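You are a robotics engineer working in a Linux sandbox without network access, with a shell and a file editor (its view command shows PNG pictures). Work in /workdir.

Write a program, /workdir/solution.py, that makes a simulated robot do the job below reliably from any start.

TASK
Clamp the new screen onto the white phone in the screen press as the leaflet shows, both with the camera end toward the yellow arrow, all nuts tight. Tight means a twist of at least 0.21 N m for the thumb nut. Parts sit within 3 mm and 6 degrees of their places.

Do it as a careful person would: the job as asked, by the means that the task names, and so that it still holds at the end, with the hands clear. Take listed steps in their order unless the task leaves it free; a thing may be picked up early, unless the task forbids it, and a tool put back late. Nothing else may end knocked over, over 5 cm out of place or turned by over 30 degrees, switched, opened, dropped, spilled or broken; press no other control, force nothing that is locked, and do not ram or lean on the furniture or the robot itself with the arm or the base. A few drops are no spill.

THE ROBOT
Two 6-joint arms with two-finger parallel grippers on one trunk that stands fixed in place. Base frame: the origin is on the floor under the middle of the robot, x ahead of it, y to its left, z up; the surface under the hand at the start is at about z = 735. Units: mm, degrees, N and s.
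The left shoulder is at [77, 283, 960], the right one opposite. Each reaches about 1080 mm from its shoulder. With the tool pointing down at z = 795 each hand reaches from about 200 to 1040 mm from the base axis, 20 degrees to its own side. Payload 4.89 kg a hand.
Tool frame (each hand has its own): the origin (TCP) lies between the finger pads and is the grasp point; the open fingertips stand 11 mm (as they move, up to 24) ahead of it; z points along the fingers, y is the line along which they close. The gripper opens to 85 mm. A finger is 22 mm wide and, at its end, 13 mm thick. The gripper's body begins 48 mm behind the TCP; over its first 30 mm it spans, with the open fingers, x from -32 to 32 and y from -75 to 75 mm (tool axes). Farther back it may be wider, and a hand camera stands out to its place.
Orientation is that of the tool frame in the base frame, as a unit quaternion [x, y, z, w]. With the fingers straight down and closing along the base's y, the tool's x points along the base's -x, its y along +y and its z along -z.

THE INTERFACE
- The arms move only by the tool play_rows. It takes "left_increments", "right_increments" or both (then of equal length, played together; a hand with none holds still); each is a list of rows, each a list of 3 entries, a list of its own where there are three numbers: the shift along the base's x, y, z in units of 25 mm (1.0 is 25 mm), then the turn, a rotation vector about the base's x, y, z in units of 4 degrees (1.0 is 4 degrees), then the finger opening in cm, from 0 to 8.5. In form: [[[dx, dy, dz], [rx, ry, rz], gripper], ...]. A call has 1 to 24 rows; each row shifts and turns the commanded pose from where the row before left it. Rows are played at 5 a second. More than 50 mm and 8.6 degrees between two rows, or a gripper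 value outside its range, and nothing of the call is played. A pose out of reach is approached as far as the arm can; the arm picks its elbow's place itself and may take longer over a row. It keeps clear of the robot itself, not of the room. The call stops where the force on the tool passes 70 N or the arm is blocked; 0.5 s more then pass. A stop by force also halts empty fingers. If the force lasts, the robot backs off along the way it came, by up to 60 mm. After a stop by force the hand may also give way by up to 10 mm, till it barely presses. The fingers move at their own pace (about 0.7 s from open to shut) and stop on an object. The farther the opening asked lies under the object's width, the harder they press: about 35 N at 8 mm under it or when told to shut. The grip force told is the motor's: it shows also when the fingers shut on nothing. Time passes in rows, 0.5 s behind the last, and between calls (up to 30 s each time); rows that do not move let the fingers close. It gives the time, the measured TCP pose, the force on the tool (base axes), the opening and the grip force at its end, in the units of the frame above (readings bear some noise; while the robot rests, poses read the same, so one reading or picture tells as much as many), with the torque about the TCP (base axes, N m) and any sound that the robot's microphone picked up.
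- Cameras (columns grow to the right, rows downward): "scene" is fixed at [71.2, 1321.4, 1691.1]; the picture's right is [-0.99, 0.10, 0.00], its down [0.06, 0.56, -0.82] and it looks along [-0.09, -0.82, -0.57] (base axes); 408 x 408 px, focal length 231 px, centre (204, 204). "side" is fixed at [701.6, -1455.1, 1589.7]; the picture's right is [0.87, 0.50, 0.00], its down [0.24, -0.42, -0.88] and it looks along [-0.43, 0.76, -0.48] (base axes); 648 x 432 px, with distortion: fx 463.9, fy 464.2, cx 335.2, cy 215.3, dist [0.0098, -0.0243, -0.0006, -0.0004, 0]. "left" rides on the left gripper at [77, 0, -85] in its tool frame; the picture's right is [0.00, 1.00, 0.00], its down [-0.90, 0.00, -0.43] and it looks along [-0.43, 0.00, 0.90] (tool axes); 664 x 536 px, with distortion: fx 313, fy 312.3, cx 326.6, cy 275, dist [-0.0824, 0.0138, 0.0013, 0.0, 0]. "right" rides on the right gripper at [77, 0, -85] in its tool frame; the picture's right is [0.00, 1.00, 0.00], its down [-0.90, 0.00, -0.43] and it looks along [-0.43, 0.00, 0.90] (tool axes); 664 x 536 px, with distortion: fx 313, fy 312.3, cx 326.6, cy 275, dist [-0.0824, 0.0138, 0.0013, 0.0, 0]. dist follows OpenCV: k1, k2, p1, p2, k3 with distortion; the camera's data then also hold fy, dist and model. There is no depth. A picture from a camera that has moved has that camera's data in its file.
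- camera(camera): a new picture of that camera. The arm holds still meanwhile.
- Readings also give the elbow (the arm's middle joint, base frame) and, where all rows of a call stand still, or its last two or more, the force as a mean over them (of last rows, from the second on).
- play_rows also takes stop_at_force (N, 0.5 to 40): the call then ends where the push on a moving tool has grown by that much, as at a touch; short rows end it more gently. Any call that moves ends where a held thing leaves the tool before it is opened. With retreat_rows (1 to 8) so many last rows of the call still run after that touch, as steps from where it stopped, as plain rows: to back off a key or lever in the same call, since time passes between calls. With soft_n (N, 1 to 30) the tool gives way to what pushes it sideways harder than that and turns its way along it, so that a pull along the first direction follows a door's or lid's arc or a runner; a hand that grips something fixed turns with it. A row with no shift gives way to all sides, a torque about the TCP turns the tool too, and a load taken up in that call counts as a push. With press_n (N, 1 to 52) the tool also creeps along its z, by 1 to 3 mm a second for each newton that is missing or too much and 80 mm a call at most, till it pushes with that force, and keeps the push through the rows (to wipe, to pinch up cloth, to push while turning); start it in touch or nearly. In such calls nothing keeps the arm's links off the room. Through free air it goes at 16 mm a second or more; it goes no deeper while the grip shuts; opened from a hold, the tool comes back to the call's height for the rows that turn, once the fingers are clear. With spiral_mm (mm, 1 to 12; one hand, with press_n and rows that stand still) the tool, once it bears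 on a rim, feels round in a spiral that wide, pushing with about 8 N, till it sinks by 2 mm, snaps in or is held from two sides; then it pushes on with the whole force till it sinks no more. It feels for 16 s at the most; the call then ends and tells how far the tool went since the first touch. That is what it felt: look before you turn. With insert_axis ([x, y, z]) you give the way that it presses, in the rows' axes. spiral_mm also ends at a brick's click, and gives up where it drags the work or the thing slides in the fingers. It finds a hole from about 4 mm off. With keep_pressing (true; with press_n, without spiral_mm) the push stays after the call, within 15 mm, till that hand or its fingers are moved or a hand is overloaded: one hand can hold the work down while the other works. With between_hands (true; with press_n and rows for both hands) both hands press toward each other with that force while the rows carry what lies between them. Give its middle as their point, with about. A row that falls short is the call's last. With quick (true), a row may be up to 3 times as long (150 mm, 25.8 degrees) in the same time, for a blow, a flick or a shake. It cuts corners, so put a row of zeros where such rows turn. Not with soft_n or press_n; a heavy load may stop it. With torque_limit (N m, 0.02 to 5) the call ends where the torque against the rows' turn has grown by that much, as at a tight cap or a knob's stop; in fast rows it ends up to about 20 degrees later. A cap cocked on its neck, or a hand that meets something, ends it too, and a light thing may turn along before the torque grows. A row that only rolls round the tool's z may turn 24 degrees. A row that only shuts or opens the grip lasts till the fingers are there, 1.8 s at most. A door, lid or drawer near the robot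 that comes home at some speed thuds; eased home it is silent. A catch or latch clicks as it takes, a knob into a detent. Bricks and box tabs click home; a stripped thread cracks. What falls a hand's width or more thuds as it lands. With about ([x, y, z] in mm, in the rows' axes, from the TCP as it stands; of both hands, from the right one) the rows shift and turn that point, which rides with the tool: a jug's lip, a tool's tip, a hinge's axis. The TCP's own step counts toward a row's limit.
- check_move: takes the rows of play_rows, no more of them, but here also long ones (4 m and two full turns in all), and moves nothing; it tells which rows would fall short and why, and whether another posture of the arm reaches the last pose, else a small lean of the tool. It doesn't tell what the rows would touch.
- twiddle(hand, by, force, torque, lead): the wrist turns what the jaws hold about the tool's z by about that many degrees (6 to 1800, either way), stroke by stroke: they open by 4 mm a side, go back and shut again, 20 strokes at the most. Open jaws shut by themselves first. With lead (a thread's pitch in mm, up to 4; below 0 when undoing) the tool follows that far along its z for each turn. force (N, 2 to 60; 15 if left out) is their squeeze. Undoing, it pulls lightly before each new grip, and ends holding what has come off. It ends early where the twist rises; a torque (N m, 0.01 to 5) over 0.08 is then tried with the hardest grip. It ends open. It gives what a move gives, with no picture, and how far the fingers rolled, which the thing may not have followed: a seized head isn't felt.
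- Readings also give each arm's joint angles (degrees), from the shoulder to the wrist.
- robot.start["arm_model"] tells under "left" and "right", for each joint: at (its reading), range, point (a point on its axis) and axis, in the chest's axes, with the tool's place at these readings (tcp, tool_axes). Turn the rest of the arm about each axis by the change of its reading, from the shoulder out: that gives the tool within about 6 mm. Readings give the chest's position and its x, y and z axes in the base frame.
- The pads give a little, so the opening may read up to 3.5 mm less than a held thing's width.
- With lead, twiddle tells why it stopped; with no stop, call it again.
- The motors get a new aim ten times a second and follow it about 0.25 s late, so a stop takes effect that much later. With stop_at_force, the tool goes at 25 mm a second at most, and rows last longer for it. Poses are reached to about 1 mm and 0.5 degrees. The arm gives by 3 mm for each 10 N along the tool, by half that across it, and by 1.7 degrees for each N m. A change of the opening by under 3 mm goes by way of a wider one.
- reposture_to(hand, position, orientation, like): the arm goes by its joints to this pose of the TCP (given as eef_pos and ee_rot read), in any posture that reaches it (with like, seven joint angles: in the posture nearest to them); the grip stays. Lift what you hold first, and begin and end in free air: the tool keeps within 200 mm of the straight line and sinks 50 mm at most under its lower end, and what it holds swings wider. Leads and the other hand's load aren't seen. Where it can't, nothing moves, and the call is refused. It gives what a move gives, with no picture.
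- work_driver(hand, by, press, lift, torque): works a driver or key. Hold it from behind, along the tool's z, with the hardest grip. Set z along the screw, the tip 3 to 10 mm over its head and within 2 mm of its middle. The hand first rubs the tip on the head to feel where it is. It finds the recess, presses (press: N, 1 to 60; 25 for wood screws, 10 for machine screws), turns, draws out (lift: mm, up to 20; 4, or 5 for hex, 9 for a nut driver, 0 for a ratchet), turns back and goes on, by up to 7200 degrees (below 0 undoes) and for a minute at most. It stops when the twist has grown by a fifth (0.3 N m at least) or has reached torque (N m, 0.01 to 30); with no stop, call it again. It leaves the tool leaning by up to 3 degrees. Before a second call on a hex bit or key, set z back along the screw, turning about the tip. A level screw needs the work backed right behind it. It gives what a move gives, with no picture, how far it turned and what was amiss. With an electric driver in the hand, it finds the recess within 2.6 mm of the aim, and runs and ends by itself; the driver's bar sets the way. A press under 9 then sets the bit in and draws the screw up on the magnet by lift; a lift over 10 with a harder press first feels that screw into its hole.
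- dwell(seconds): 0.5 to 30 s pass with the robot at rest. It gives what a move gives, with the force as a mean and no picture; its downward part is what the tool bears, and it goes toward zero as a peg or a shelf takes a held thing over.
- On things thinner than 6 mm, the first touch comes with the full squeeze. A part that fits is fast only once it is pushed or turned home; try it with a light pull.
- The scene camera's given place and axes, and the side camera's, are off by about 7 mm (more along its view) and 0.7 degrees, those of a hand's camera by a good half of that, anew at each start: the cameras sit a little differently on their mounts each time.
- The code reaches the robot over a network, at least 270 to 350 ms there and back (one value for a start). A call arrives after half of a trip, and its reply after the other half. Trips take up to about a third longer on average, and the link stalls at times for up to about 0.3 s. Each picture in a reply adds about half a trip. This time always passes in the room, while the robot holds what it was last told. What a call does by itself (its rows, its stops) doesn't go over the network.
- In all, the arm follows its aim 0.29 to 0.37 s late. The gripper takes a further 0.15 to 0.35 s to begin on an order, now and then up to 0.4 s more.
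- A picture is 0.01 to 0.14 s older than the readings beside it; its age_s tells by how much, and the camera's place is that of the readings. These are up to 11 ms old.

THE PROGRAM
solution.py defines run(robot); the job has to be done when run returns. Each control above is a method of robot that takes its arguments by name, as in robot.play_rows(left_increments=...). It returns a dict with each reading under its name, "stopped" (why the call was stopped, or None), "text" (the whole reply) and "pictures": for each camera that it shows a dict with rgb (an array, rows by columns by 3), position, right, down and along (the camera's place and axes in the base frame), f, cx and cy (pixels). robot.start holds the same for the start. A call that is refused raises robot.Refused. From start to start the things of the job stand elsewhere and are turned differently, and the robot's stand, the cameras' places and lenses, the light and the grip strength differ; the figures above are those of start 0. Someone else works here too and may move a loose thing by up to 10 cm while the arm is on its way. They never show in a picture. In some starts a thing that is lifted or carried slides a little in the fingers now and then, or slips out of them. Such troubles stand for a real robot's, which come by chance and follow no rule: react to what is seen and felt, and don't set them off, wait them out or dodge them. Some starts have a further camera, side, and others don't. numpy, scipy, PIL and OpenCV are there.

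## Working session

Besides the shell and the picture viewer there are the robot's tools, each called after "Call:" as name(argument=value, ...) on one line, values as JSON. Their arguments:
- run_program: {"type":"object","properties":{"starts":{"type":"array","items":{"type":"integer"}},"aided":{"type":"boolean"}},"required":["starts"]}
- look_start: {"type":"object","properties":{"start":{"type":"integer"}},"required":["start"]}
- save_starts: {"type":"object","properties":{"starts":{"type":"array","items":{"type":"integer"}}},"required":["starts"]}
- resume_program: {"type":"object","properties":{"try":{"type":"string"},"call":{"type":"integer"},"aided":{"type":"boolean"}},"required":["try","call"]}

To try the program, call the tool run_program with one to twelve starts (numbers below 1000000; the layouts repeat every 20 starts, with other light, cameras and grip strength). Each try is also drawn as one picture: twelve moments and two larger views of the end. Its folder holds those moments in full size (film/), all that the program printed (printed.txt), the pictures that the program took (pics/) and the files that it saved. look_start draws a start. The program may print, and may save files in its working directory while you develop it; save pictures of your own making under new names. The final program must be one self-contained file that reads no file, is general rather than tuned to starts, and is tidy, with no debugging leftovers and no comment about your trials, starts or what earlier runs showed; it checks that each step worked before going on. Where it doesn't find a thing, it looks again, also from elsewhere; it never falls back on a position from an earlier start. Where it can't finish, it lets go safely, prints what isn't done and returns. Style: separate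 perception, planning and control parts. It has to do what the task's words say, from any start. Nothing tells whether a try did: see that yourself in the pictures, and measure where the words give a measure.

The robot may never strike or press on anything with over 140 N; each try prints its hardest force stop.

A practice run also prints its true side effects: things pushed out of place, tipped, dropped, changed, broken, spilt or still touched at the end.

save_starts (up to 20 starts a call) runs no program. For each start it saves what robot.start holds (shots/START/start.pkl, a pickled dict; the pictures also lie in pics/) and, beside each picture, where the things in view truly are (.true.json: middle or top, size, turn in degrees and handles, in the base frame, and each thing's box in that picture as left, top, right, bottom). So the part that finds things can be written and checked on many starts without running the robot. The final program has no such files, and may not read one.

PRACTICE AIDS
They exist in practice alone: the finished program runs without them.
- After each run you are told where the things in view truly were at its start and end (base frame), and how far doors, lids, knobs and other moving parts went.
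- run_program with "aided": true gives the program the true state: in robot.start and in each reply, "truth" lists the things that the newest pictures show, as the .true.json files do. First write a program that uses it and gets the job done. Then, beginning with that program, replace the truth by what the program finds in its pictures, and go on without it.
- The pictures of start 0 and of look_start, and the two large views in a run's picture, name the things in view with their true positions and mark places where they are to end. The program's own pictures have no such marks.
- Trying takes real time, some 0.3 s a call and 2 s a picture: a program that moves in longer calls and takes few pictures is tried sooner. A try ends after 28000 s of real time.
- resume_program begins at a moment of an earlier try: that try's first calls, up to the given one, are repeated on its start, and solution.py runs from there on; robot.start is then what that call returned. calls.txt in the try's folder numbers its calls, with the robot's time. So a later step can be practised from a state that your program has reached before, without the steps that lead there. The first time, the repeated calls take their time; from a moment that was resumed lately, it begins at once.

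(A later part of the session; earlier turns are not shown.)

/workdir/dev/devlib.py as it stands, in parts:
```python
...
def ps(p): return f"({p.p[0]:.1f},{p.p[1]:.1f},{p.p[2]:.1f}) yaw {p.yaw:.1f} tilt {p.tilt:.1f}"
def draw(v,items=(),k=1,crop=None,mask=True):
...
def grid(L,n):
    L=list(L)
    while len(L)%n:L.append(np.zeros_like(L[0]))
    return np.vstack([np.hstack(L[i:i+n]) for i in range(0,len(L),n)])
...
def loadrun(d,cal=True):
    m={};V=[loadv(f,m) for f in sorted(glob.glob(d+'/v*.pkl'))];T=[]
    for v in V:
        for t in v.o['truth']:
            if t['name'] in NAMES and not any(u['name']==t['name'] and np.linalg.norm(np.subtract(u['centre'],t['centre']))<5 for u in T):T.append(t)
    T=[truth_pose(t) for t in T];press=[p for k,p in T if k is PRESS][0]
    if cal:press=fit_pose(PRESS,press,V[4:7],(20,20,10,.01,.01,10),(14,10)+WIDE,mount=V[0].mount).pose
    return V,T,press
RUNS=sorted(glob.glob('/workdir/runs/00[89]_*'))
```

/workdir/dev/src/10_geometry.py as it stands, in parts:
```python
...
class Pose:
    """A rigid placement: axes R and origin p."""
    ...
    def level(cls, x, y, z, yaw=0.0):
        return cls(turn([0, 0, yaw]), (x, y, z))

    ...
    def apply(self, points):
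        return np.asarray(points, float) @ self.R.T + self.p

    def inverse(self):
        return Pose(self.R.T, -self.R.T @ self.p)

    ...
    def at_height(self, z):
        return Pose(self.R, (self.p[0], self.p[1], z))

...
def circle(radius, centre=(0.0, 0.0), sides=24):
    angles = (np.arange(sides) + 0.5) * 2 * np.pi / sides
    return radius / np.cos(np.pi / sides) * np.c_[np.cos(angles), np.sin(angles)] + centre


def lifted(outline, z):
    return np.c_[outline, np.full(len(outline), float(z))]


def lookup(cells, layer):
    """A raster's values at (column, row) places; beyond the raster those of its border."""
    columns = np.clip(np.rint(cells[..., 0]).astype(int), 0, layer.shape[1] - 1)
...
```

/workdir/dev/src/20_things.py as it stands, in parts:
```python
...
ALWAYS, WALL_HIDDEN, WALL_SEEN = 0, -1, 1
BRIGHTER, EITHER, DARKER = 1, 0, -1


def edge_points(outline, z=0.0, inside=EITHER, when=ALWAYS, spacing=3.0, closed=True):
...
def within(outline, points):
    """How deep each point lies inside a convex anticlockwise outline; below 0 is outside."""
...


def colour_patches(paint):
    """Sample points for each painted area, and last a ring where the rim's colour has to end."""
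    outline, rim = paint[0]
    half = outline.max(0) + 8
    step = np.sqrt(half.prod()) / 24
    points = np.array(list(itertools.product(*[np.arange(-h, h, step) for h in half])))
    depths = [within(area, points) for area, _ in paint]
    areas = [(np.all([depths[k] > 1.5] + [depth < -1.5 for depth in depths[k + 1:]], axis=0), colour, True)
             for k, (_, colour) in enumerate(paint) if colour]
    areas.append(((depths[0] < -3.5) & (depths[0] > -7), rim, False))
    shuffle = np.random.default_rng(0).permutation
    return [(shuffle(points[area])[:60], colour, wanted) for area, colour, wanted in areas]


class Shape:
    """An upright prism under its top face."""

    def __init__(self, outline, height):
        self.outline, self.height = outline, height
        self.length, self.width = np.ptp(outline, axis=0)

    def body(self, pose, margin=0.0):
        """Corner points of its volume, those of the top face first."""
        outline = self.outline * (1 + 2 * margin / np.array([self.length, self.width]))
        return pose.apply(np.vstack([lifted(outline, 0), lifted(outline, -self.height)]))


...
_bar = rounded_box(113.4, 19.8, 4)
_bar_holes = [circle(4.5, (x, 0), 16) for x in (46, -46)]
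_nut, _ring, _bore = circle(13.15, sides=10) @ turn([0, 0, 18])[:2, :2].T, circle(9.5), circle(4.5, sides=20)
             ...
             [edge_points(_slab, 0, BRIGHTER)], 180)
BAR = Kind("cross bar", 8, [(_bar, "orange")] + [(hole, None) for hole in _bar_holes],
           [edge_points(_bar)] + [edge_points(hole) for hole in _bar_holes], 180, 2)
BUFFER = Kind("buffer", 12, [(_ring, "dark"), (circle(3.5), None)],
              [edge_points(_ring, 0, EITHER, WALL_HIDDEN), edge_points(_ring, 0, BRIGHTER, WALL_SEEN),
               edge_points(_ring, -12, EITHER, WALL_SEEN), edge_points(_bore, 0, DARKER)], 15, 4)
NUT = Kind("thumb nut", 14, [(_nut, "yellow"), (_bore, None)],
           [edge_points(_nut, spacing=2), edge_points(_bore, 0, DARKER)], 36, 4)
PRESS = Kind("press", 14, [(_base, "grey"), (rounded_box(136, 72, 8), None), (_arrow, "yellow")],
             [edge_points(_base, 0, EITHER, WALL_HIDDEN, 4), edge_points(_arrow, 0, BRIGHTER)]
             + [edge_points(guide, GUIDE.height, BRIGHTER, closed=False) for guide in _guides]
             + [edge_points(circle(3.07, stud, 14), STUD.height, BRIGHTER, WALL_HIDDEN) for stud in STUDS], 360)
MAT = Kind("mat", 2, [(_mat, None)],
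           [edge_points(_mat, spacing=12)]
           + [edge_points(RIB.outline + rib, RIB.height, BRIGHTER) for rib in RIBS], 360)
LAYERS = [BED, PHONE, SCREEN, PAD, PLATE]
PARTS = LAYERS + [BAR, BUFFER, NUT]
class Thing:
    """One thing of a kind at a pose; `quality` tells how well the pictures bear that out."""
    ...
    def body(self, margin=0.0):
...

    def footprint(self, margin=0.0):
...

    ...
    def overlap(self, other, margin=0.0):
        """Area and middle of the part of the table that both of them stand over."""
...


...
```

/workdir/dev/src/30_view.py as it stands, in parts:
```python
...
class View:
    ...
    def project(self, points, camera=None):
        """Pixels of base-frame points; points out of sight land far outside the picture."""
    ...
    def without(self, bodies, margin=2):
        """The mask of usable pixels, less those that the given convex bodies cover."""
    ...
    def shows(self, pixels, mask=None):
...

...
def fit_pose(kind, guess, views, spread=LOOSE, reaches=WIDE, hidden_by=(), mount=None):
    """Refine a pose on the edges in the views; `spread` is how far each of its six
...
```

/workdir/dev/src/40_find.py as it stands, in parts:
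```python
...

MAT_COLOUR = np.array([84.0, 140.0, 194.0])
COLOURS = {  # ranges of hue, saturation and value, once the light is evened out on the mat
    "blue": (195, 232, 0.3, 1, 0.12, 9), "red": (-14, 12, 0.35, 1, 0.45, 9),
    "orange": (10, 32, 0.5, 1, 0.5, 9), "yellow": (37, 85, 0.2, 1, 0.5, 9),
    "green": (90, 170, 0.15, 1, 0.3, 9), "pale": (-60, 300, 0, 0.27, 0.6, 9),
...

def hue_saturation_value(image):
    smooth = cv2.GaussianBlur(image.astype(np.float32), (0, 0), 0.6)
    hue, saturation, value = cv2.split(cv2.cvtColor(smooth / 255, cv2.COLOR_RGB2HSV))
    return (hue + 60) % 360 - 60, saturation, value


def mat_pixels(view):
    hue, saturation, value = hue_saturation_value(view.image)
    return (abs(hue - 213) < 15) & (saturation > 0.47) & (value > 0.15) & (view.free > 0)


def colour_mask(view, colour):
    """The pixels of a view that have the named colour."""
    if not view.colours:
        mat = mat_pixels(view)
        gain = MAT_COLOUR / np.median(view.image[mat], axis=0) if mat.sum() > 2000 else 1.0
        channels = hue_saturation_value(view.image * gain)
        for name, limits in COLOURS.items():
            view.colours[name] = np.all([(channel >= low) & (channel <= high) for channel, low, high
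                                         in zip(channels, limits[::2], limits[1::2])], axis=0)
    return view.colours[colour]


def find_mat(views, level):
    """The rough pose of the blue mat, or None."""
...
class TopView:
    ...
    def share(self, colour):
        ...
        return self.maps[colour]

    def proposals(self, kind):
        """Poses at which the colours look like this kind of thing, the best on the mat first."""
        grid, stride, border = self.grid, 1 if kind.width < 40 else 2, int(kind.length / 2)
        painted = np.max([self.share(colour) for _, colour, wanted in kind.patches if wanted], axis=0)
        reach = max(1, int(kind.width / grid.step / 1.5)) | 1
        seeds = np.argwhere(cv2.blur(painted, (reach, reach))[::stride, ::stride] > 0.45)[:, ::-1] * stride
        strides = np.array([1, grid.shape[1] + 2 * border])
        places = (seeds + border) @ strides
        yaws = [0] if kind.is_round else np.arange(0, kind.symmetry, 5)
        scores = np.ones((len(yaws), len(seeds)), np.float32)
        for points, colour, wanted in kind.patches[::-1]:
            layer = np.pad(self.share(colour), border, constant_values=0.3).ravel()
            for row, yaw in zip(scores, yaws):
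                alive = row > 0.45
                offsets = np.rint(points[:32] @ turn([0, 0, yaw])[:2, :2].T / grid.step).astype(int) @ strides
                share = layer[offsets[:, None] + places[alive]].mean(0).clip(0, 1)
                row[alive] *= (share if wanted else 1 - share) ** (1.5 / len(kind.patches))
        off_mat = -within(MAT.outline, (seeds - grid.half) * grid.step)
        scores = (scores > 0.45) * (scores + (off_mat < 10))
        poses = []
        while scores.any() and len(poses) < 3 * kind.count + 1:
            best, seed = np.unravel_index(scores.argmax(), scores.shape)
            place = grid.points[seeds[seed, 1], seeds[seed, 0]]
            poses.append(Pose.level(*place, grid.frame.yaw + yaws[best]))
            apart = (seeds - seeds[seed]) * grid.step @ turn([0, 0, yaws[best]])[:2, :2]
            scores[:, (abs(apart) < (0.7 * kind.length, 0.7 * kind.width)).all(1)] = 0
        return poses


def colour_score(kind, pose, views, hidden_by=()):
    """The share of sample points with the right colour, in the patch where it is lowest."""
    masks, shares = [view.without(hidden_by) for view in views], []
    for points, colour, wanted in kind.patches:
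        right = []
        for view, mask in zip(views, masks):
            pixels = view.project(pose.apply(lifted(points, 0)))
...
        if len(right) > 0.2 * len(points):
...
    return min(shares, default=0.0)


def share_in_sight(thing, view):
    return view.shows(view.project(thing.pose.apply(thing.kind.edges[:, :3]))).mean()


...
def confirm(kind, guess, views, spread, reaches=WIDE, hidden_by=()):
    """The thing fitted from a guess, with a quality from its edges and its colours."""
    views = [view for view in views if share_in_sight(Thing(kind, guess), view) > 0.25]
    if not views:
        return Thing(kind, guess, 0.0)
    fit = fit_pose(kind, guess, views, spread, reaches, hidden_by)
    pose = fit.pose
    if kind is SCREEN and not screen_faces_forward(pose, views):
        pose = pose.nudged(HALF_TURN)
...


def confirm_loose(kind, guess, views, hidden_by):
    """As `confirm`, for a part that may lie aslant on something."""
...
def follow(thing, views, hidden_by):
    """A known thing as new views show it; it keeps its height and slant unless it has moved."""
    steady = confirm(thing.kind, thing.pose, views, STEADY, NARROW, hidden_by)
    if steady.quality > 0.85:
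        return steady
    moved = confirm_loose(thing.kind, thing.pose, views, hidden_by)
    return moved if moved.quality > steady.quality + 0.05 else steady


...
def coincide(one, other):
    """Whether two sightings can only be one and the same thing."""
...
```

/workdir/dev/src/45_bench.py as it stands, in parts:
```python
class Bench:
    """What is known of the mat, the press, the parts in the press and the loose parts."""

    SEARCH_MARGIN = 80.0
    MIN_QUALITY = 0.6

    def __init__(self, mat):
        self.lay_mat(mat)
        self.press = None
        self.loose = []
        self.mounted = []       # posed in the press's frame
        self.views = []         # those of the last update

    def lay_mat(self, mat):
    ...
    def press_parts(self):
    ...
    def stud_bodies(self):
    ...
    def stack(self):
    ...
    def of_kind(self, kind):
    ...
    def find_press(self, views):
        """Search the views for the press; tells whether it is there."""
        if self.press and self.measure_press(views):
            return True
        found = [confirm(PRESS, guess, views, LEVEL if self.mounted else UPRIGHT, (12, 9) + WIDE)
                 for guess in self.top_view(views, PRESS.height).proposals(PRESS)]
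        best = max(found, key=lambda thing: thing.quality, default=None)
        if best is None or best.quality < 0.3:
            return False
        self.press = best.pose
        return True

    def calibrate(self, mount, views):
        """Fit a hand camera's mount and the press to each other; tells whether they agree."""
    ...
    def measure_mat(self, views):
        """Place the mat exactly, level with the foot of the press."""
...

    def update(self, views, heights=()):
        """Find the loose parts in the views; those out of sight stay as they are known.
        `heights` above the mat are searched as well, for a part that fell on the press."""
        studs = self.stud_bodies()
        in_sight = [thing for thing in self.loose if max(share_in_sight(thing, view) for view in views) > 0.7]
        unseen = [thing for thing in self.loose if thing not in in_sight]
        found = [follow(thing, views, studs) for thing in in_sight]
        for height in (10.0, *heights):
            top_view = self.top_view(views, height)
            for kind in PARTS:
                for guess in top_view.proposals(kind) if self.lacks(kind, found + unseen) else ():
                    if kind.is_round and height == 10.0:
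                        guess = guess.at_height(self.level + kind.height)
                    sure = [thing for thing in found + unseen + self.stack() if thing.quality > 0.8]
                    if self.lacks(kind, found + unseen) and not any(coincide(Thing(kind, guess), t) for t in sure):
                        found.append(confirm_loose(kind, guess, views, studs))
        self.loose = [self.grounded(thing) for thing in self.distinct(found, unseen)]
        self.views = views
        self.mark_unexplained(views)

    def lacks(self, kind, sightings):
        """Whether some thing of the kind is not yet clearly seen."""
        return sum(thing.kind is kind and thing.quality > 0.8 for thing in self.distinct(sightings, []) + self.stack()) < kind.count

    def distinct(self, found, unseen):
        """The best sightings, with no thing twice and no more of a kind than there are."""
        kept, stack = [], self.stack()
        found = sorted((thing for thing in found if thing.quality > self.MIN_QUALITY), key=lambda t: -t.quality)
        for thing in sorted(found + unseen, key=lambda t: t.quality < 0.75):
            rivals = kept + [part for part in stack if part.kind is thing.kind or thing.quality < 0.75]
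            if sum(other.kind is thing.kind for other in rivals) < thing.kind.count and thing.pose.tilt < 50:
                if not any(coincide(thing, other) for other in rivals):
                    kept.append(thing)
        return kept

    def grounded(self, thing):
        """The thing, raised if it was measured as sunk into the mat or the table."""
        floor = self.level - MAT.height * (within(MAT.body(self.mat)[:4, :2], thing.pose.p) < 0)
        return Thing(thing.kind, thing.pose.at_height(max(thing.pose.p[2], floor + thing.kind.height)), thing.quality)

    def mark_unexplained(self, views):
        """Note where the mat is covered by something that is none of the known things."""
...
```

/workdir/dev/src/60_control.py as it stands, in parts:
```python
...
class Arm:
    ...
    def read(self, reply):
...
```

View /tmp/a.png

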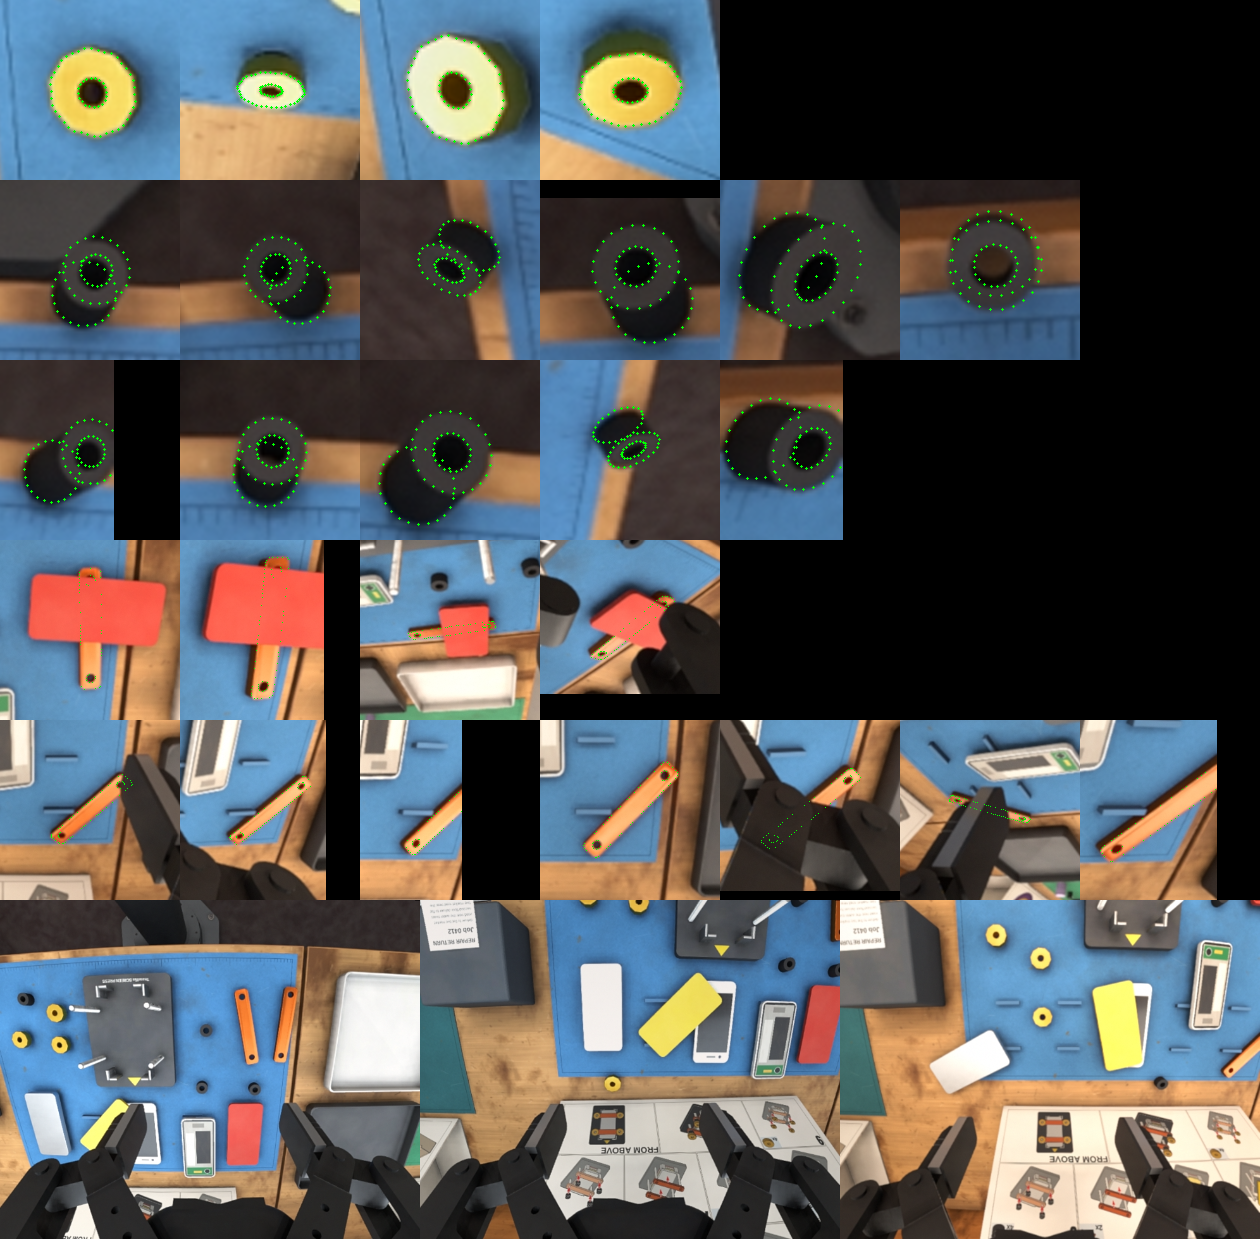

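```bash
cd /workdir/dev && python - <<'E'
s=open('src/20_things.py').read()
s=s.replace("circle(4.5, (x, 0), 16) for x in (46, -46)]","circle(4.5, (x, 0), 32) for x in (46, -46)]")
open('src/20_things.py','w').write(s)
s=open('src/40_find.py').read()
s=s.replace('''"orange": (10, 32, 0.5, 1, 0.5, 9), "yellow": (37, 85, 0.2, 1, 0.5, 9),''','''"orange": (10, 32, 0.45, 1, 0.5, 9), "yellow": (39, 90, 0.15, 1, 0.5, 9),''')
s=s.replace("row[alive] *= (share if wanted else 1 - share) ** (1.5 / len(kind.patches))","row[alive] *= (share if wanted else 1 - share ** 1.5) ** (1.5 / len(kind.patches))")
s=s.replace('''        poses = []
        while scores.any() and len(poses) < 3 * kind.count + 1:
''','''        while scores.any():
''')
s=s.replace("            poses.append(Pose.level(*place, grid.frame.yaw + yaws[best]))\n","            yield Pose.level(*place, grid.frame.yaw + yaws[best])\n")
s=s.replace("""(0.7 * kind.length, 0.7 * kind.width)).all(1)] = 0
        return poses
""","""(0.7 * kind.length, 0.7 * kind.width)).all(1)] = 0
""")
s=s.replace('''    return Thing(kind, pose, fit.quality * min(1.0, colour_score(kind, pose, views, hidden_by) / 0.7))''','''    enough = 0.7 if kind in LAYERS else 0.45        # the layers differ in colour alone
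    return Thing(kind, pose, fit.quality * min(1.0, colour_score(kind, pose, views, hidden_by) / enough))''')
s=s.replace('''    return moved if moved.quality > steady.quality + 0.05 else steady
''','''    if moved.quality > max(steady.quality + 0.05, MIN_QUALITY):
        return moved
    if steady.quality < MIN_QUALITY and colour_score(thing.kind, thing.pose, views, hidden_by) > 0.45:
        return Thing(thing.kind, thing.pose, MIN_QUALITY)
    return steady
''')
s=s.replace('''MAT_COLOUR = np''','''MIN_QUALITY = 0.6       # under this, a sighting is not believed
MAT_COLOUR = np''')
s=s.replace('''def share_in_sight(thing, view):
    return view.shows(view.project(thing.pose.apply(thing.kind.edges[:, :3]))).mean()''','''def share_in_sight(thing, view, mask=None):
    return view.shows(view.project(thing.pose.apply(thing.kind.edges[:, :3])), mask).mean()''')
open('src/40_find.py','w').write(s)
s=open('src/45_bench.py').read()
s=s.replace("    MIN_QUALITY = 0.6\n","").replace("thing.quality > self.MIN_QUALITY","thing.quality >= MIN_QUALITY")
s=s.replace("for guess in self.top_view(views, PRESS.height).proposals(PRESS)]","for guess in itertools.islice(self.top_view(views, PRESS.height).proposals(PRESS), 4)]")
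a=s.index("    def update(");b=s.index("    def distinct(")
s=s[:a]+'''    def update(self, views, heights=()):
        """Find the loose parts in the views; those out of sight stay as they are known.
        `heights` above the mat are searched as well, for a part that fell on the press."""
        in_sight = [thing for thing in self.loose if any(self.in_sight(thing, view) for view in views)]
        unseen = [thing for thing in self.loose if thing not in in_sight]
        found = [follow(thing, views, self.stud_bodies()) for thing in in_sight]
        for height in (None, *heights):
            top_view = self.top_view(views, height or 10.0)
            for kind in PARTS:
                found += self.search(kind, top_view, self.distinct(found, unseen) + self.stack(), not height)
        self.loose = [self.grounded(thing) for thing in self.distinct(found, unseen)]
        self.views = views
        self.mark_unexplained(views)

    def in_sight(self, thing, view):
        beside_press = thing.overlap(Thing(PRESS, self.press))[0] == 0
        blockers = [part.body() for part in self.press_parts() + self.stack()] if beside_press else []
        return share_in_sight(thing, view, view.without(blockers, 0)) > 0.7

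    def search(self, kind, top_view, known, on_mat):
        """Sightings of a kind, beyond those that are clearly known, until there are enough."""
        def is_new(guess):
            on_press = within(Thing(PRESS, self.press).footprint(), guess.p) > 0
            return not (on_mat and on_press) and not any(coincide(Thing(kind, guess), thing) for thing in clear)

        clear, found = [thing for thing in known if thing.quality > 0.8], []
        guesses = filter(is_new, top_view.proposals(kind))
        while sum(thing.kind is kind for thing in clear) < kind.count and len(found) < 3 * kind.count + 1:
            guess = next(guesses, None)
            if guess is None:
                break
            if on_mat and kind not in LAYERS:
                guess = guess.at_height(self.level + kind.height)
            found.append(confirm_loose(kind, guess, top_view.views, self.stud_bodies()))
            if found[-1].quality > 0.8 and not any(coincide(found[-1], thing) for thing in clear):
                clear.append(found[-1])
        return found

'''+s[b:]
open('src/45_bench.py','w').write(s)
E
(python t10.py 0 9 > /tmp/o1 2>&1 & python t10.py 9 17 > /tmp/o2 2>&1; wait; cat /tmp/o1 /tmp/o2 | awk '{k=$0; sub(/^ +[0-9.]+ /,"",k); gsub(/ [0-9]+( |$)/," ",k); if(k!=p)print; p=k}')
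```

```text
40 True 0.6 mat -180.0 t 2.8 6.3 miss 0 pho/scr yel/scr
      1.0 screen 0.74[0,-0,0|0] miss 0 yel/scr pho/scr
      1.0 screen 0.73[0,-0,0|0] miss 0 yel/scr pho/scr
41 True 0.6 mat 0.0 t 1.9 4.5 miss screen 4475
      0.6 miss screen 4860
42 True 0.4 mat 0.0 t 2.6 4.3 miss cross  468 yel/scr
      0.5 miss cross  560 yel/scr
43 True 0.7 mat -0.0 t 2.2 3.0 miss 0 red/cro
      0.2 miss 0 red/cro
44 True 0.1 mat -0.1 t 2.0 4.3 thumb  0.63[134,0,1|49] miss cross  378 scr/cro yel/thu
      0.6 thumb  0.67[2,1,1|0] cross  0.63[158,0,-5|1] miss 852 scr/cro buf/cro
      0.7 thumb  0.70[2,1,1|0] cross  0.63[158,0,-5|1] miss 855 scr/cro buf/cro
45 True 0.9 mat 0.6 t 2.5 5.9 miss screen 4086
      1.0 miss screen 4457
      0.9 miss screen thumb  5672
46 True 1.3 mat -0.1 t 3.1 4.3 red be 0.88[1,-4,1|6] miss cross  2178
      0.6 red be 0.88[1,-4,1|6] miss cross  2245
47 True 0.6 mat -180.0 t 2.7 6.6 miss screen 4657
      0.8 miss screen 5013
48 True 0.0 mat 180.0 t 2.6 6.3 miss screen 3978
      1.2 miss screen 4434
49 True 0.6 mat -179.9 t 2.6 7.3 miss thumb  0 yel/scr
      1.3 miss thumb  126 yel/scr
50 True 0.1 mat 0.0 t 1.8 4.9 miss screen cross  5141
      1.0 miss screen cross  5712
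      0.5 cross  0.69[471,-0,-5|0] miss screen cross  5800
      0.7 cross  0.60[471,-0,-5|0] miss screen cross  5850
52 True 0.6 mat 0.0 t 1.9 4.9 miss cross  1030 red/cro yel/scr
      0.5 miss cross  1030 yel/scr red/cro
      0.5 miss cross  1064 red/cro yel/scr
54 True 0.6 mat -0.0 t 1.7 6.2 screen 0.74[0,-0,-0|1] miss cross  4038 pho/scr
      1.6 screen 0.61[0,0,-0|1] miss cross  4038 pho/scr
56 True 0.5 mat 180.0 t 2.0 5.6 screen 0.65[1,-0,-0|0] miss cross  1035 pho/scr
      1.4 screen 0.62[1,-0,-0|0] miss cross  1035 pho/scr
      1.3 screen 0.60[1,-0,-0|0] miss 0 pho/scr
57 True 0.3 mat -179.9 t 2.7 5.9 miss 0 yel/scr
      0.9 miss 0 yel/scr
      1.3 screen 0.70[1,0,0|0] miss 0 yel/scr
      0.8 screen 0.70[1,0,0|0] miss thumb  805 yel/scr
58 True 0.6 mat -0.0 t 2.7 6.3 cross  0.65[1,-1,-0|2] miss 0 pho/scr red/cro
      0.9 cross  0.65[1,-1,-0|2] miss 0 pho/scr red/cro
59 True 0.5 mat 0.0 t 2.7 8.4 miss screen buffer 2988
      1.1 miss screen buffer 3181
      1.0 miss screen 3325
```

```bash
cd /workdir/dev && cat > t14.py <<'E'
from devlib import *
ims=[]
def crops(V,q,items,r=30):
    row=[]
    for v in V:
        u=v.project(q.p[None])[0].astype(int);im=cv2.copyMakeBorder(draw(v,items,k=3,mask=False),300,300,300,300,0)
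        if 0<u[0]<660 and 0<u[1]<530: row.append(cv2.resize(im[3*(u[1]+100-r):3*(u[1]+100+r),3*(u[0]+100-r):3*(u[0]+100+r)],(180,180)))
    return (row+[np.zeros((180,180,3),np.uint8)]*7)[:7]
for n,K in (('49',NUT),('44',NUT),('59',BUFFER)):
    d=[r for r in RUNS if r[-2:]==n][0]
    V,T,press=loadrun(d,cal=False)
    b=Bench(find_mat(V[:4],737));b.find_press(V[:4]);b.calibrate(V[0].mount,V[:7]);b.measure_mat(V[:7]);b.update(V[:7])
    tv=b.top_view(V[:7],10);pr=list(itertools.islice(tv.proposals(K),60))
    for k,q in T:
        if k is K and min([np.linalg.norm(t.pose.p-q.p) for t in b.of_kind(K) if t.quality>.75],default=99)>5:
            c=confirm_loose(K,q,V[:7],[]);D=[round(np.linalg.norm((p.p-q.p)[:2])) for p in pr];i=int(np.argmin(D));c2=confirm_loose(K,pr[i].at_height(737+K.height),V[:7],[])
            print(n,ps(q),'prop',i,D[i],len(D),ps(c.pose),round(c.quality,2),round(colour_score(K,c.pose,V[:7]),2),'from prop',ps(c2.pose),round(c2.quality,2))
            ims+=crops(V,q,[(K,c2.pose)],30 if K.is_round else 90)
for n,K,i in (('44',BAR,7),('50',BAR,8)):
    d=[r for r in RUNS if r[-2:]==n][0]
    V,T,press=loadrun(d,cal=True)
    b=Bench(find_mat(V[:4],737));b.press=press;b.measure_mat(V[:7]);b.update(V[:7]);b.update([V[i]]);t=min(b.of_kind(BAR),key=lambda t:t.quality)
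    ims+=crops([V[i]],t.pose,[(BAR,t.pose)],99)[:1]
for n in ('45','57'):
    d=[r for r in RUNS if r[-2:]==n][0]
    V,T,press=loadrun(d,cal=True)
    b=Bench(find_mat(V[:4],737));b.press=press;b.measure_mat(V[:7]);b.update(V[:7]);old=b.of_kind(NUT);b.update([V[9]])
    for t in old:
        if min(np.linalg.norm(t.pose.p-u.pose.p) for u in b.of_kind(NUT))>5: ims+=crops([V[9]],t.pose,[(NUT,t.pose)],50)[:1]
cv2.imwrite('/tmp/a.png',grid(ims,7))
E
python t14.py
```

```text
49 (650.0,-108.0,750.0) yaw 174.0 tilt 0.0 prop 7 7 15 (650.9,-107.8,749.0) yaw 173.5 tilt 5.6 0.98 0.69 from prop (650.8,-107.8,749.0) yaw 173.2 tilt 5.7 0.98
44 (259.0,-48.0,750.0) yaw -122.0 tilt 0.0 prop 0 171 12 (257.3,-47.6,750.3) yaw -121.5 tilt 8.3 0.99 0.51 from prop (364.5,-181.6,750.3) yaw 2.5 tilt 0.5 1.0
59 (509.0,149.0,749.0) yaw 30.0 tilt 0.0 prop 11 5 60 (507.5,149.2,748.2) yaw 30.5 tilt 9.7 0.93 0.81 from prop (512.0,150.2,748.0) yaw -0.3 tilt 18.8 0.28
```

View /tmp/a.png

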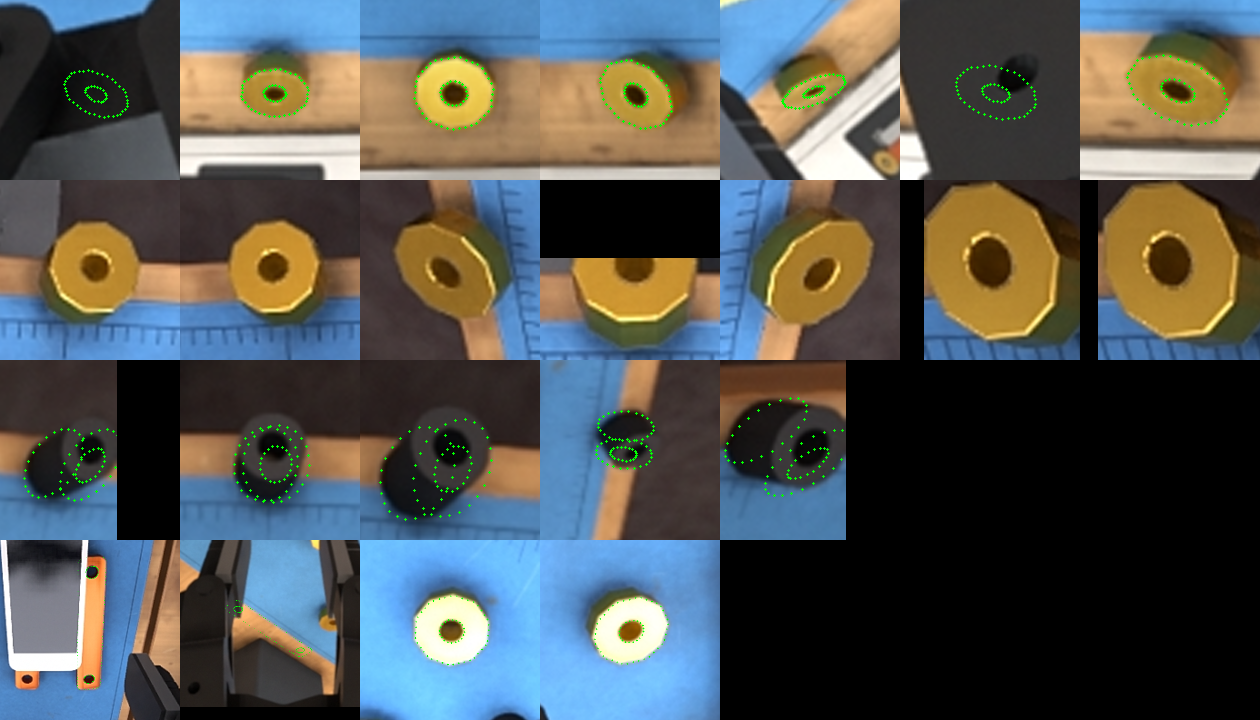

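```bash
cd /workdir/dev && cat > t15.py <<'E'
from devlib import *
import collections
D=collections.defaultdict(list)
for d in RUNS:
    V,T,press=loadrun(d,cal=False)
    b=Bench(find_mat(V[:4],737));b.find_press(V[:4]);b.calibrate(V[0].mount,V[:7])
    for k,q in T:
        if k not in (NUT,BUFFER,BAR):continue
        c=fit_pose(k,q,V[:7])
        if c.quality<.85:continue
        if k is BAR: P={'top':np.array([(x,y) for x in range(-35,36,7) for y in(-6,0,6)]),'bore':np.vstack([circle(r,(x,0),6) for r in (1,2.5) for x in(46,-46)])}
        else:P={'top':circle(7 if k is BUFFER else 9,sides=12),'bore':np.vstack([circle(r,sides=6) for r in (1,2.5)])}
        for v in V:
            if not hasattr(v,'hsv'):
                m=mat_pixels(v);v.hsv=np.dstack(hue_saturation_value(v.image*(MAT_COLOUR/np.median(v.image[m],axis=0))))
            if b.in_sight(c,v) and share_in_sight(c,v)>.99:
                for n,p in P.items():D[k.name,n].append(np.median(lookup(v.project(c.pose.apply(lifted(p,0))),v.hsv),axis=0))
for k,a in D.items():
    a=np.array(a);print(k,len(a),*[f'{n} {np.percentile(a[:,i],[1,5,25,50,75,95,99])}' for i,n in enumerate('HSV')],sep='\n   ')
E
python t15.py
```

```text
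('cross bar', 'top')
   89
   H [18.43 19.81 21.75 23.49 26.53 30.69 35.58]
   S [0.37 0.5  0.61 0.73 0.77 0.81 0.82]
   V [0.73 0.79 0.86 0.91 0.97 1.1  1.12]
('cross bar', 'bore')
   89
   H [  4.21   8.22  11.45  14.39  17.95 224.46 235.7 ]
   S [0.29 0.31 0.39 0.77 0.91 0.97 0.98]
   V [0.2  0.21 0.25 0.29 0.36 0.47 0.5 ]
('buffer', 'top')
   339
   H [-27.58   7.75 212.96 221.97 233.35 261.51 274.77]
   S [0.02 0.03 0.04 0.06 0.11 0.2  0.26]
   V [0.25 0.26 0.28 0.3  0.32 0.35 0.39]
('buffer', 'bore')
   339
   H [-19.59  -6.26  45.59 214.07 224.46 249.29 271.05]
   S [0.03 0.06 0.11 0.18 0.41 0.59 0.63]
   V [0.02 0.03 0.05 0.07 0.11 0.18 0.22]
('thumb nut', 'top')
   276
   H [38.38 39.39 43.39 46.9  54.27 63.36 74.53]
   S [0.16 0.29 0.48 0.61 0.68 0.74 0.76]
   V [0.52 0.69 0.84 0.9  0.98 1.09 1.16]
('thumb nut', 'bore')
   276
   H [  4.03  18.56  33.35  35.18  37.52  45.82 174.26]
   S [0.29 0.41 0.73 0.89 0.97 0.99 1.  ]
   V [0.11 0.15 0.22 0.29 0.34 0.42 0.53]
```

```bash
cd /workdir/dev && python - <<'E'
s=open('src/20_things.py').read()
a=s.index('def colour_patches');b=s.index('class Shape:')
s=s[:a]+'''def colour_patches(paint):
    """Sample points, colour and weight for each painted area; a weight below 0 marks
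    where the rim's colour must not show: in the holes and in a ring around the thing."""
    outline, rim = paint[0]
    half = outline.max(0) + 8
    step = np.sqrt(half.prod()) / 24
    points = np.array(list(itertools.product(*[np.arange(-h, h, step) for h in half])))
    depths = [within(area, points) for area, _ in paint]
    areas = [np.all([depths[k] > 1.5] + [depth < -1.5 for depth in depths[k + 1:]], axis=0) for k in range(len(paint))]
    holes = [area for area, (_, colour) in zip(areas, paint) if colour == HOLE]
    patches = [(area, colour, 1.0) for area, (_, colour) in zip(areas, paint) if colour not in (None, HOLE)]
    patches += [(np.any(holes, axis=0), rim, -1.0)] if holes else []
    patches += [((depths[0] < -3.5) & (depths[0] > -7), rim, -0.4 if holes else -1.0)]
    shuffle = np.random.default_rng(0).permutation
    return [(shuffle(points[area])[:60], colour, weight) for area, colour, weight in patches]


'''+s[b:]
s=s.replace("BRIGHTER, EITHER, DARKER = 1, 0, -1\n","BRIGHTER, EITHER, DARKER = 1, 0, -1\nHOLE = \"hole\"\n")
s=s.replace('[(hole, None) for hole in _bar_holes]','[(hole, HOLE) for hole in _bar_holes]')
s=s.replace('[(_ring, "dark"), (circle(3.5), None)]','[(_ring, "rubber"), (_bore, HOLE)]')
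s=s.replace('[(_nut, "yellow"), (_bore, None)]','[(_nut, "brass"), (_bore, HOLE)]')
open('src/20_things.py','w').write(s)
s=open('src/40_find.py').read()
a=s.index('COLOURS = {');b=s.index('def hue_saturation_value')
s=s[:a]+'''ANY_HUE = (-60, 300)
COLOURS = {  # ranges of hue, saturation and value, once the light is evened out on the mat
    "blue": [(195, 232, 0.3, 1, 0.12, 9)],
    "red": [(-14, 12, 0.35, 1, 0.45, 9)],
    "orange": [(10, 34, 0.4, 1, 0.6, 9)],
    "yellow": [(37, 85, 0.2, 1, 0.5, 9)],
    "green": [(90, 170, 0.15, 1, 0.3, 9)],
    "brass": [(35, 100, 0.2, 1, 0.55, 9), (*ANY_HUE, 0, 0.25, 0.72, 9)],
    "pale": [(*ANY_HUE, 0, 0.27, 0.6, 9)],
    "grey": [(*ANY_HUE, 0, 0.3, 0.2, 0.62)],
    "rubber": [(*ANY_HUE, 0, 0.35, 0.2, 0.45)],
    "glass": [(*ANY_HUE, 0, 0.4, 0, 0.8)]}


'''+s[b:]
s=s.replace('''    return (hue + 60) % 360 - 60, saturation, value''','''    return np.dstack([(hue + 60) % 360 - 60, saturation, value])''')
s=s.replace('''    hue, saturation, value = hue_saturation_value(view.image)
    return (abs(hue - 213) < 15) & (saturation > 0.47) & (value > 0.15) & (view.free > 0)
''','''    return in_range(hue_saturation_value(view.image), (198, 228, 0.47, 1, 0.15, 9)) & (view.free > 0)
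''')
s=s.replace('''def mat_pixels''','''def in_range(channels, limits):
    return cv2.inRange(channels, limits[::2], limits[1::2]) > 0


def mat_pixels''')
a=s.index('        for name, limits in COLOURS.items():');b=s.index('    return view.colours[colour]')
s=s[:a]+'''        for name, ranges in COLOURS.items():
            view.colours[name] = np.any([in_range(channels, limits) for limits in ranges], axis=0)
'''+s[b:]
s=s.replace("for _, colour, wanted in kind.patches if wanted]","for _, colour, weight in kind.patches if weight > 0]")
s=s.replace("for points, colour, wanted in kind.patches[::-1]:","for points, colour, weight in kind.patches[::-1]:")
s=s.replace("(share if wanted else 1 - share ** 1.5)","(share if weight > 0 else 1 + weight * share)")
s=s.replace("    for points, colour, wanted in kind.patches:\n        right = []","    for points, colour, weight in kind.patches:\n        hits = []")
s=s.replace('''            right.extend(lookup(pixels[view.shows(pixels, mask)], colour_mask(view, colour)) == wanted)
        if len(right) > 0.2 * len(points):
            shares.append(np.mean(right) if wanted else min(1.0, np.mean(right) + 0.4))''','''            hits.extend(lookup(pixels[view.shows(pixels, mask)], colour_mask(view, colour)))
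        if len(hits) > 0.2 * len(points):
            shares.append(np.mean(hits) if weight > 0 else 1 + 0.7 * weight * np.mean(hits))''')
s=s.replace('''    enough = 0.7 if kind in LAYERS else 0.45        # the layers differ in colour alone
    return Thing(kind, pose, fit.quality * min(1.0, colour_score(kind, pose, views, hidden_by) / enough))''','''    return Thing(kind, pose, fit.quality * min(1.0, colour_score(kind, pose, views, hidden_by) / 0.7))''')
open('src/40_find.py','w').write(s)
E
cat > rep.sh <<'E'
(python t10.py 0 9 > /tmp/o1 2>&1 & python t10.py 9 17 > /tmp/o2 2>&1; wait; cat /tmp/o1 /tmp/o2 | awk '{k=$0; sub(/^.* t [0-9.]+/,"",k); sub(/^ +[0-9.]+ /,"",k); gsub(/ [0-9]+( |$)/," ",k); if(k!=p||$0~/True|False/)print; p=k}')
E
bash rep.sh
```

```text
40 True 0.6 mat -180.0 t 2.3 5.8 miss 0 pho/scr yel/scr
      0.8 screen 0.74[0,-0,0|0] miss 0 yel/scr pho/scr
      0.7 screen 0.73[0,-0,0|0] miss 0 yel/scr pho/scr
41 True 0.6 mat 0.0 t 1.9 5.2 miss screen 4475
42 True 0.4 mat 0.0 t 2.3 3.1 miss cross  468 yel/scr
43 True 0.7 mat -0.0 t 1.7 2.7 miss 0 red/cro
44 True 0.1 mat -0.1 t 1.7 2.7 miss cross  378 scr/cro
45 True 0.9 mat 0.6 t 1.8 3.5 miss screen 4083
46 True 1.3 mat -0.1 t 1.8 3.2 miss cross  2187
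47 True 0.6 mat -180.0 t 1.9 3.9 miss screen 4682
48 True 0.0 mat 180.0 t 1.7 3.6 miss screen 3978
49 True 0.6 mat -179.9 t 1.9 5.7 miss thumb  0 yel/scr
50 True 0.1 mat 0.0 t 2.4 4.9 miss screen cross  2839
52 True 0.6 mat 0.0 t 1.8 4.0 miss cross  1030 red/cro yel/scr
      0.5 miss cross  1030 yel/scr red/cro
      0.4 miss cross  1064 red/cro yel/scr
54 True 0.6 mat -0.0 t 1.7 4.6 screen 0.74[0,-0,-0|1] miss cross  1473 pho/scr
      1.4 screen 0.61[0,0,-0|1] miss cross  1473 pho/scr
56 True 0.5 mat 180.0 t 1.7 4.2 screen 0.65[1,-0,-0|0] miss 0 pho/scr
      0.6 screen 0.62[1,-0,-0|0] miss 0 pho/scr
      0.6 screen 0.60[1,-0,-0|0] miss 0 pho/scr
57 True 0.3 mat -179.9 t 1.7 3.6 miss 0 yel/scr
      0.7 screen 0.70[1,0,0|0] miss 0 yel/scr
58 True 0.6 mat -0.0 t 1.7 4.0 cross  0.65[1,-1,-0|2] miss 0 pho/scr red/cro
59 True 0.5 mat 0.0 t 1.7 4.9 miss screen 2988
```

```bash
cd /workdir/dev && cat > t16.py <<'E'
from devlib import *
d=[r for r in RUNS if r[-2:]=='49'][0]
V,T,press=loadrun(d,cal=False)
b=Bench(find_mat(V[:4],737));b.find_press(V[:4]);b.calibrate(V[0].mount,V[:7]);b.measure_mat(V[:7])
tv=b.top_view(V[:7],10)
for t in b.search(NUT,tv,[],True):print(ps(t.pose),round(t.quality,2))
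print([round(np.linalg.norm(p.p[:2]-[651,-108])) for p in itertools.islice(tv.proposals(NUT),40)], within(MAT.outline,b.mat.inverse().apply([651,-108,0])))
cv2.imwrite('/tmp/a.png',cv2.resize(np.hstack([tv.share('brass'),b.top_view(V[:7],13).share('brass')])*255,None,fx=2,fy=2))
E
python t16.py
```

```text
(342.7,-65.9,749.9) yaw -175.5 tilt 0.3 1.0
(381.6,-135.6,749.8) yaw -166.3 tilt 0.5 1.0
(391.8,-67.0,750.0) yaw -167.8 tilt 1.9 0.99
(623.4,150.3,751.3) yaw 178.4 tilt 12.0 0.4
(531.9,155.9,749.2) yaw 174.8 tilt 9.2 0.47
(597.7,67.7,750.5) yaw -173.5 tilt 24.0 0.2
(604.3,30.7,743.3) yaw 176.2 tilt 12.6 0.18
(514.6,56.8,751.6) yaw 173.3 tilt 25.4 0.13
(569.5,15.0,750.8) yaw -171.3 tilt 29.4 0.18
(627.9,131.4,750.2) yaw 169.8 tilt 20.0 0.27
(540.8,-153.3,753.7) yaw 179.7 tilt 10.3 0.07
(597.9,-104.0,751.0) yaw 175.2 tilt 50.8 0.17
(577.7,-63.8,745.3) yaw -159.0 tilt 48.1 0.18
[311, 269, 263, 259, 287, 186, 150, 214, 147, 239, 117, 52, 86, 60, 239, 252, 98, 144, 260, 181, 212, 86, 147, 262, 153, 270, 109, 272, 224, 122, 163, 169, 2, 164, 142, 45, 106, 301, 268, 52] -14.8607040772701[ WARN:0@3.803] global loadsave.cpp:1063 imwrite_ Unsupported depth image for selected encoder is fallbacked to CV_8U.
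```

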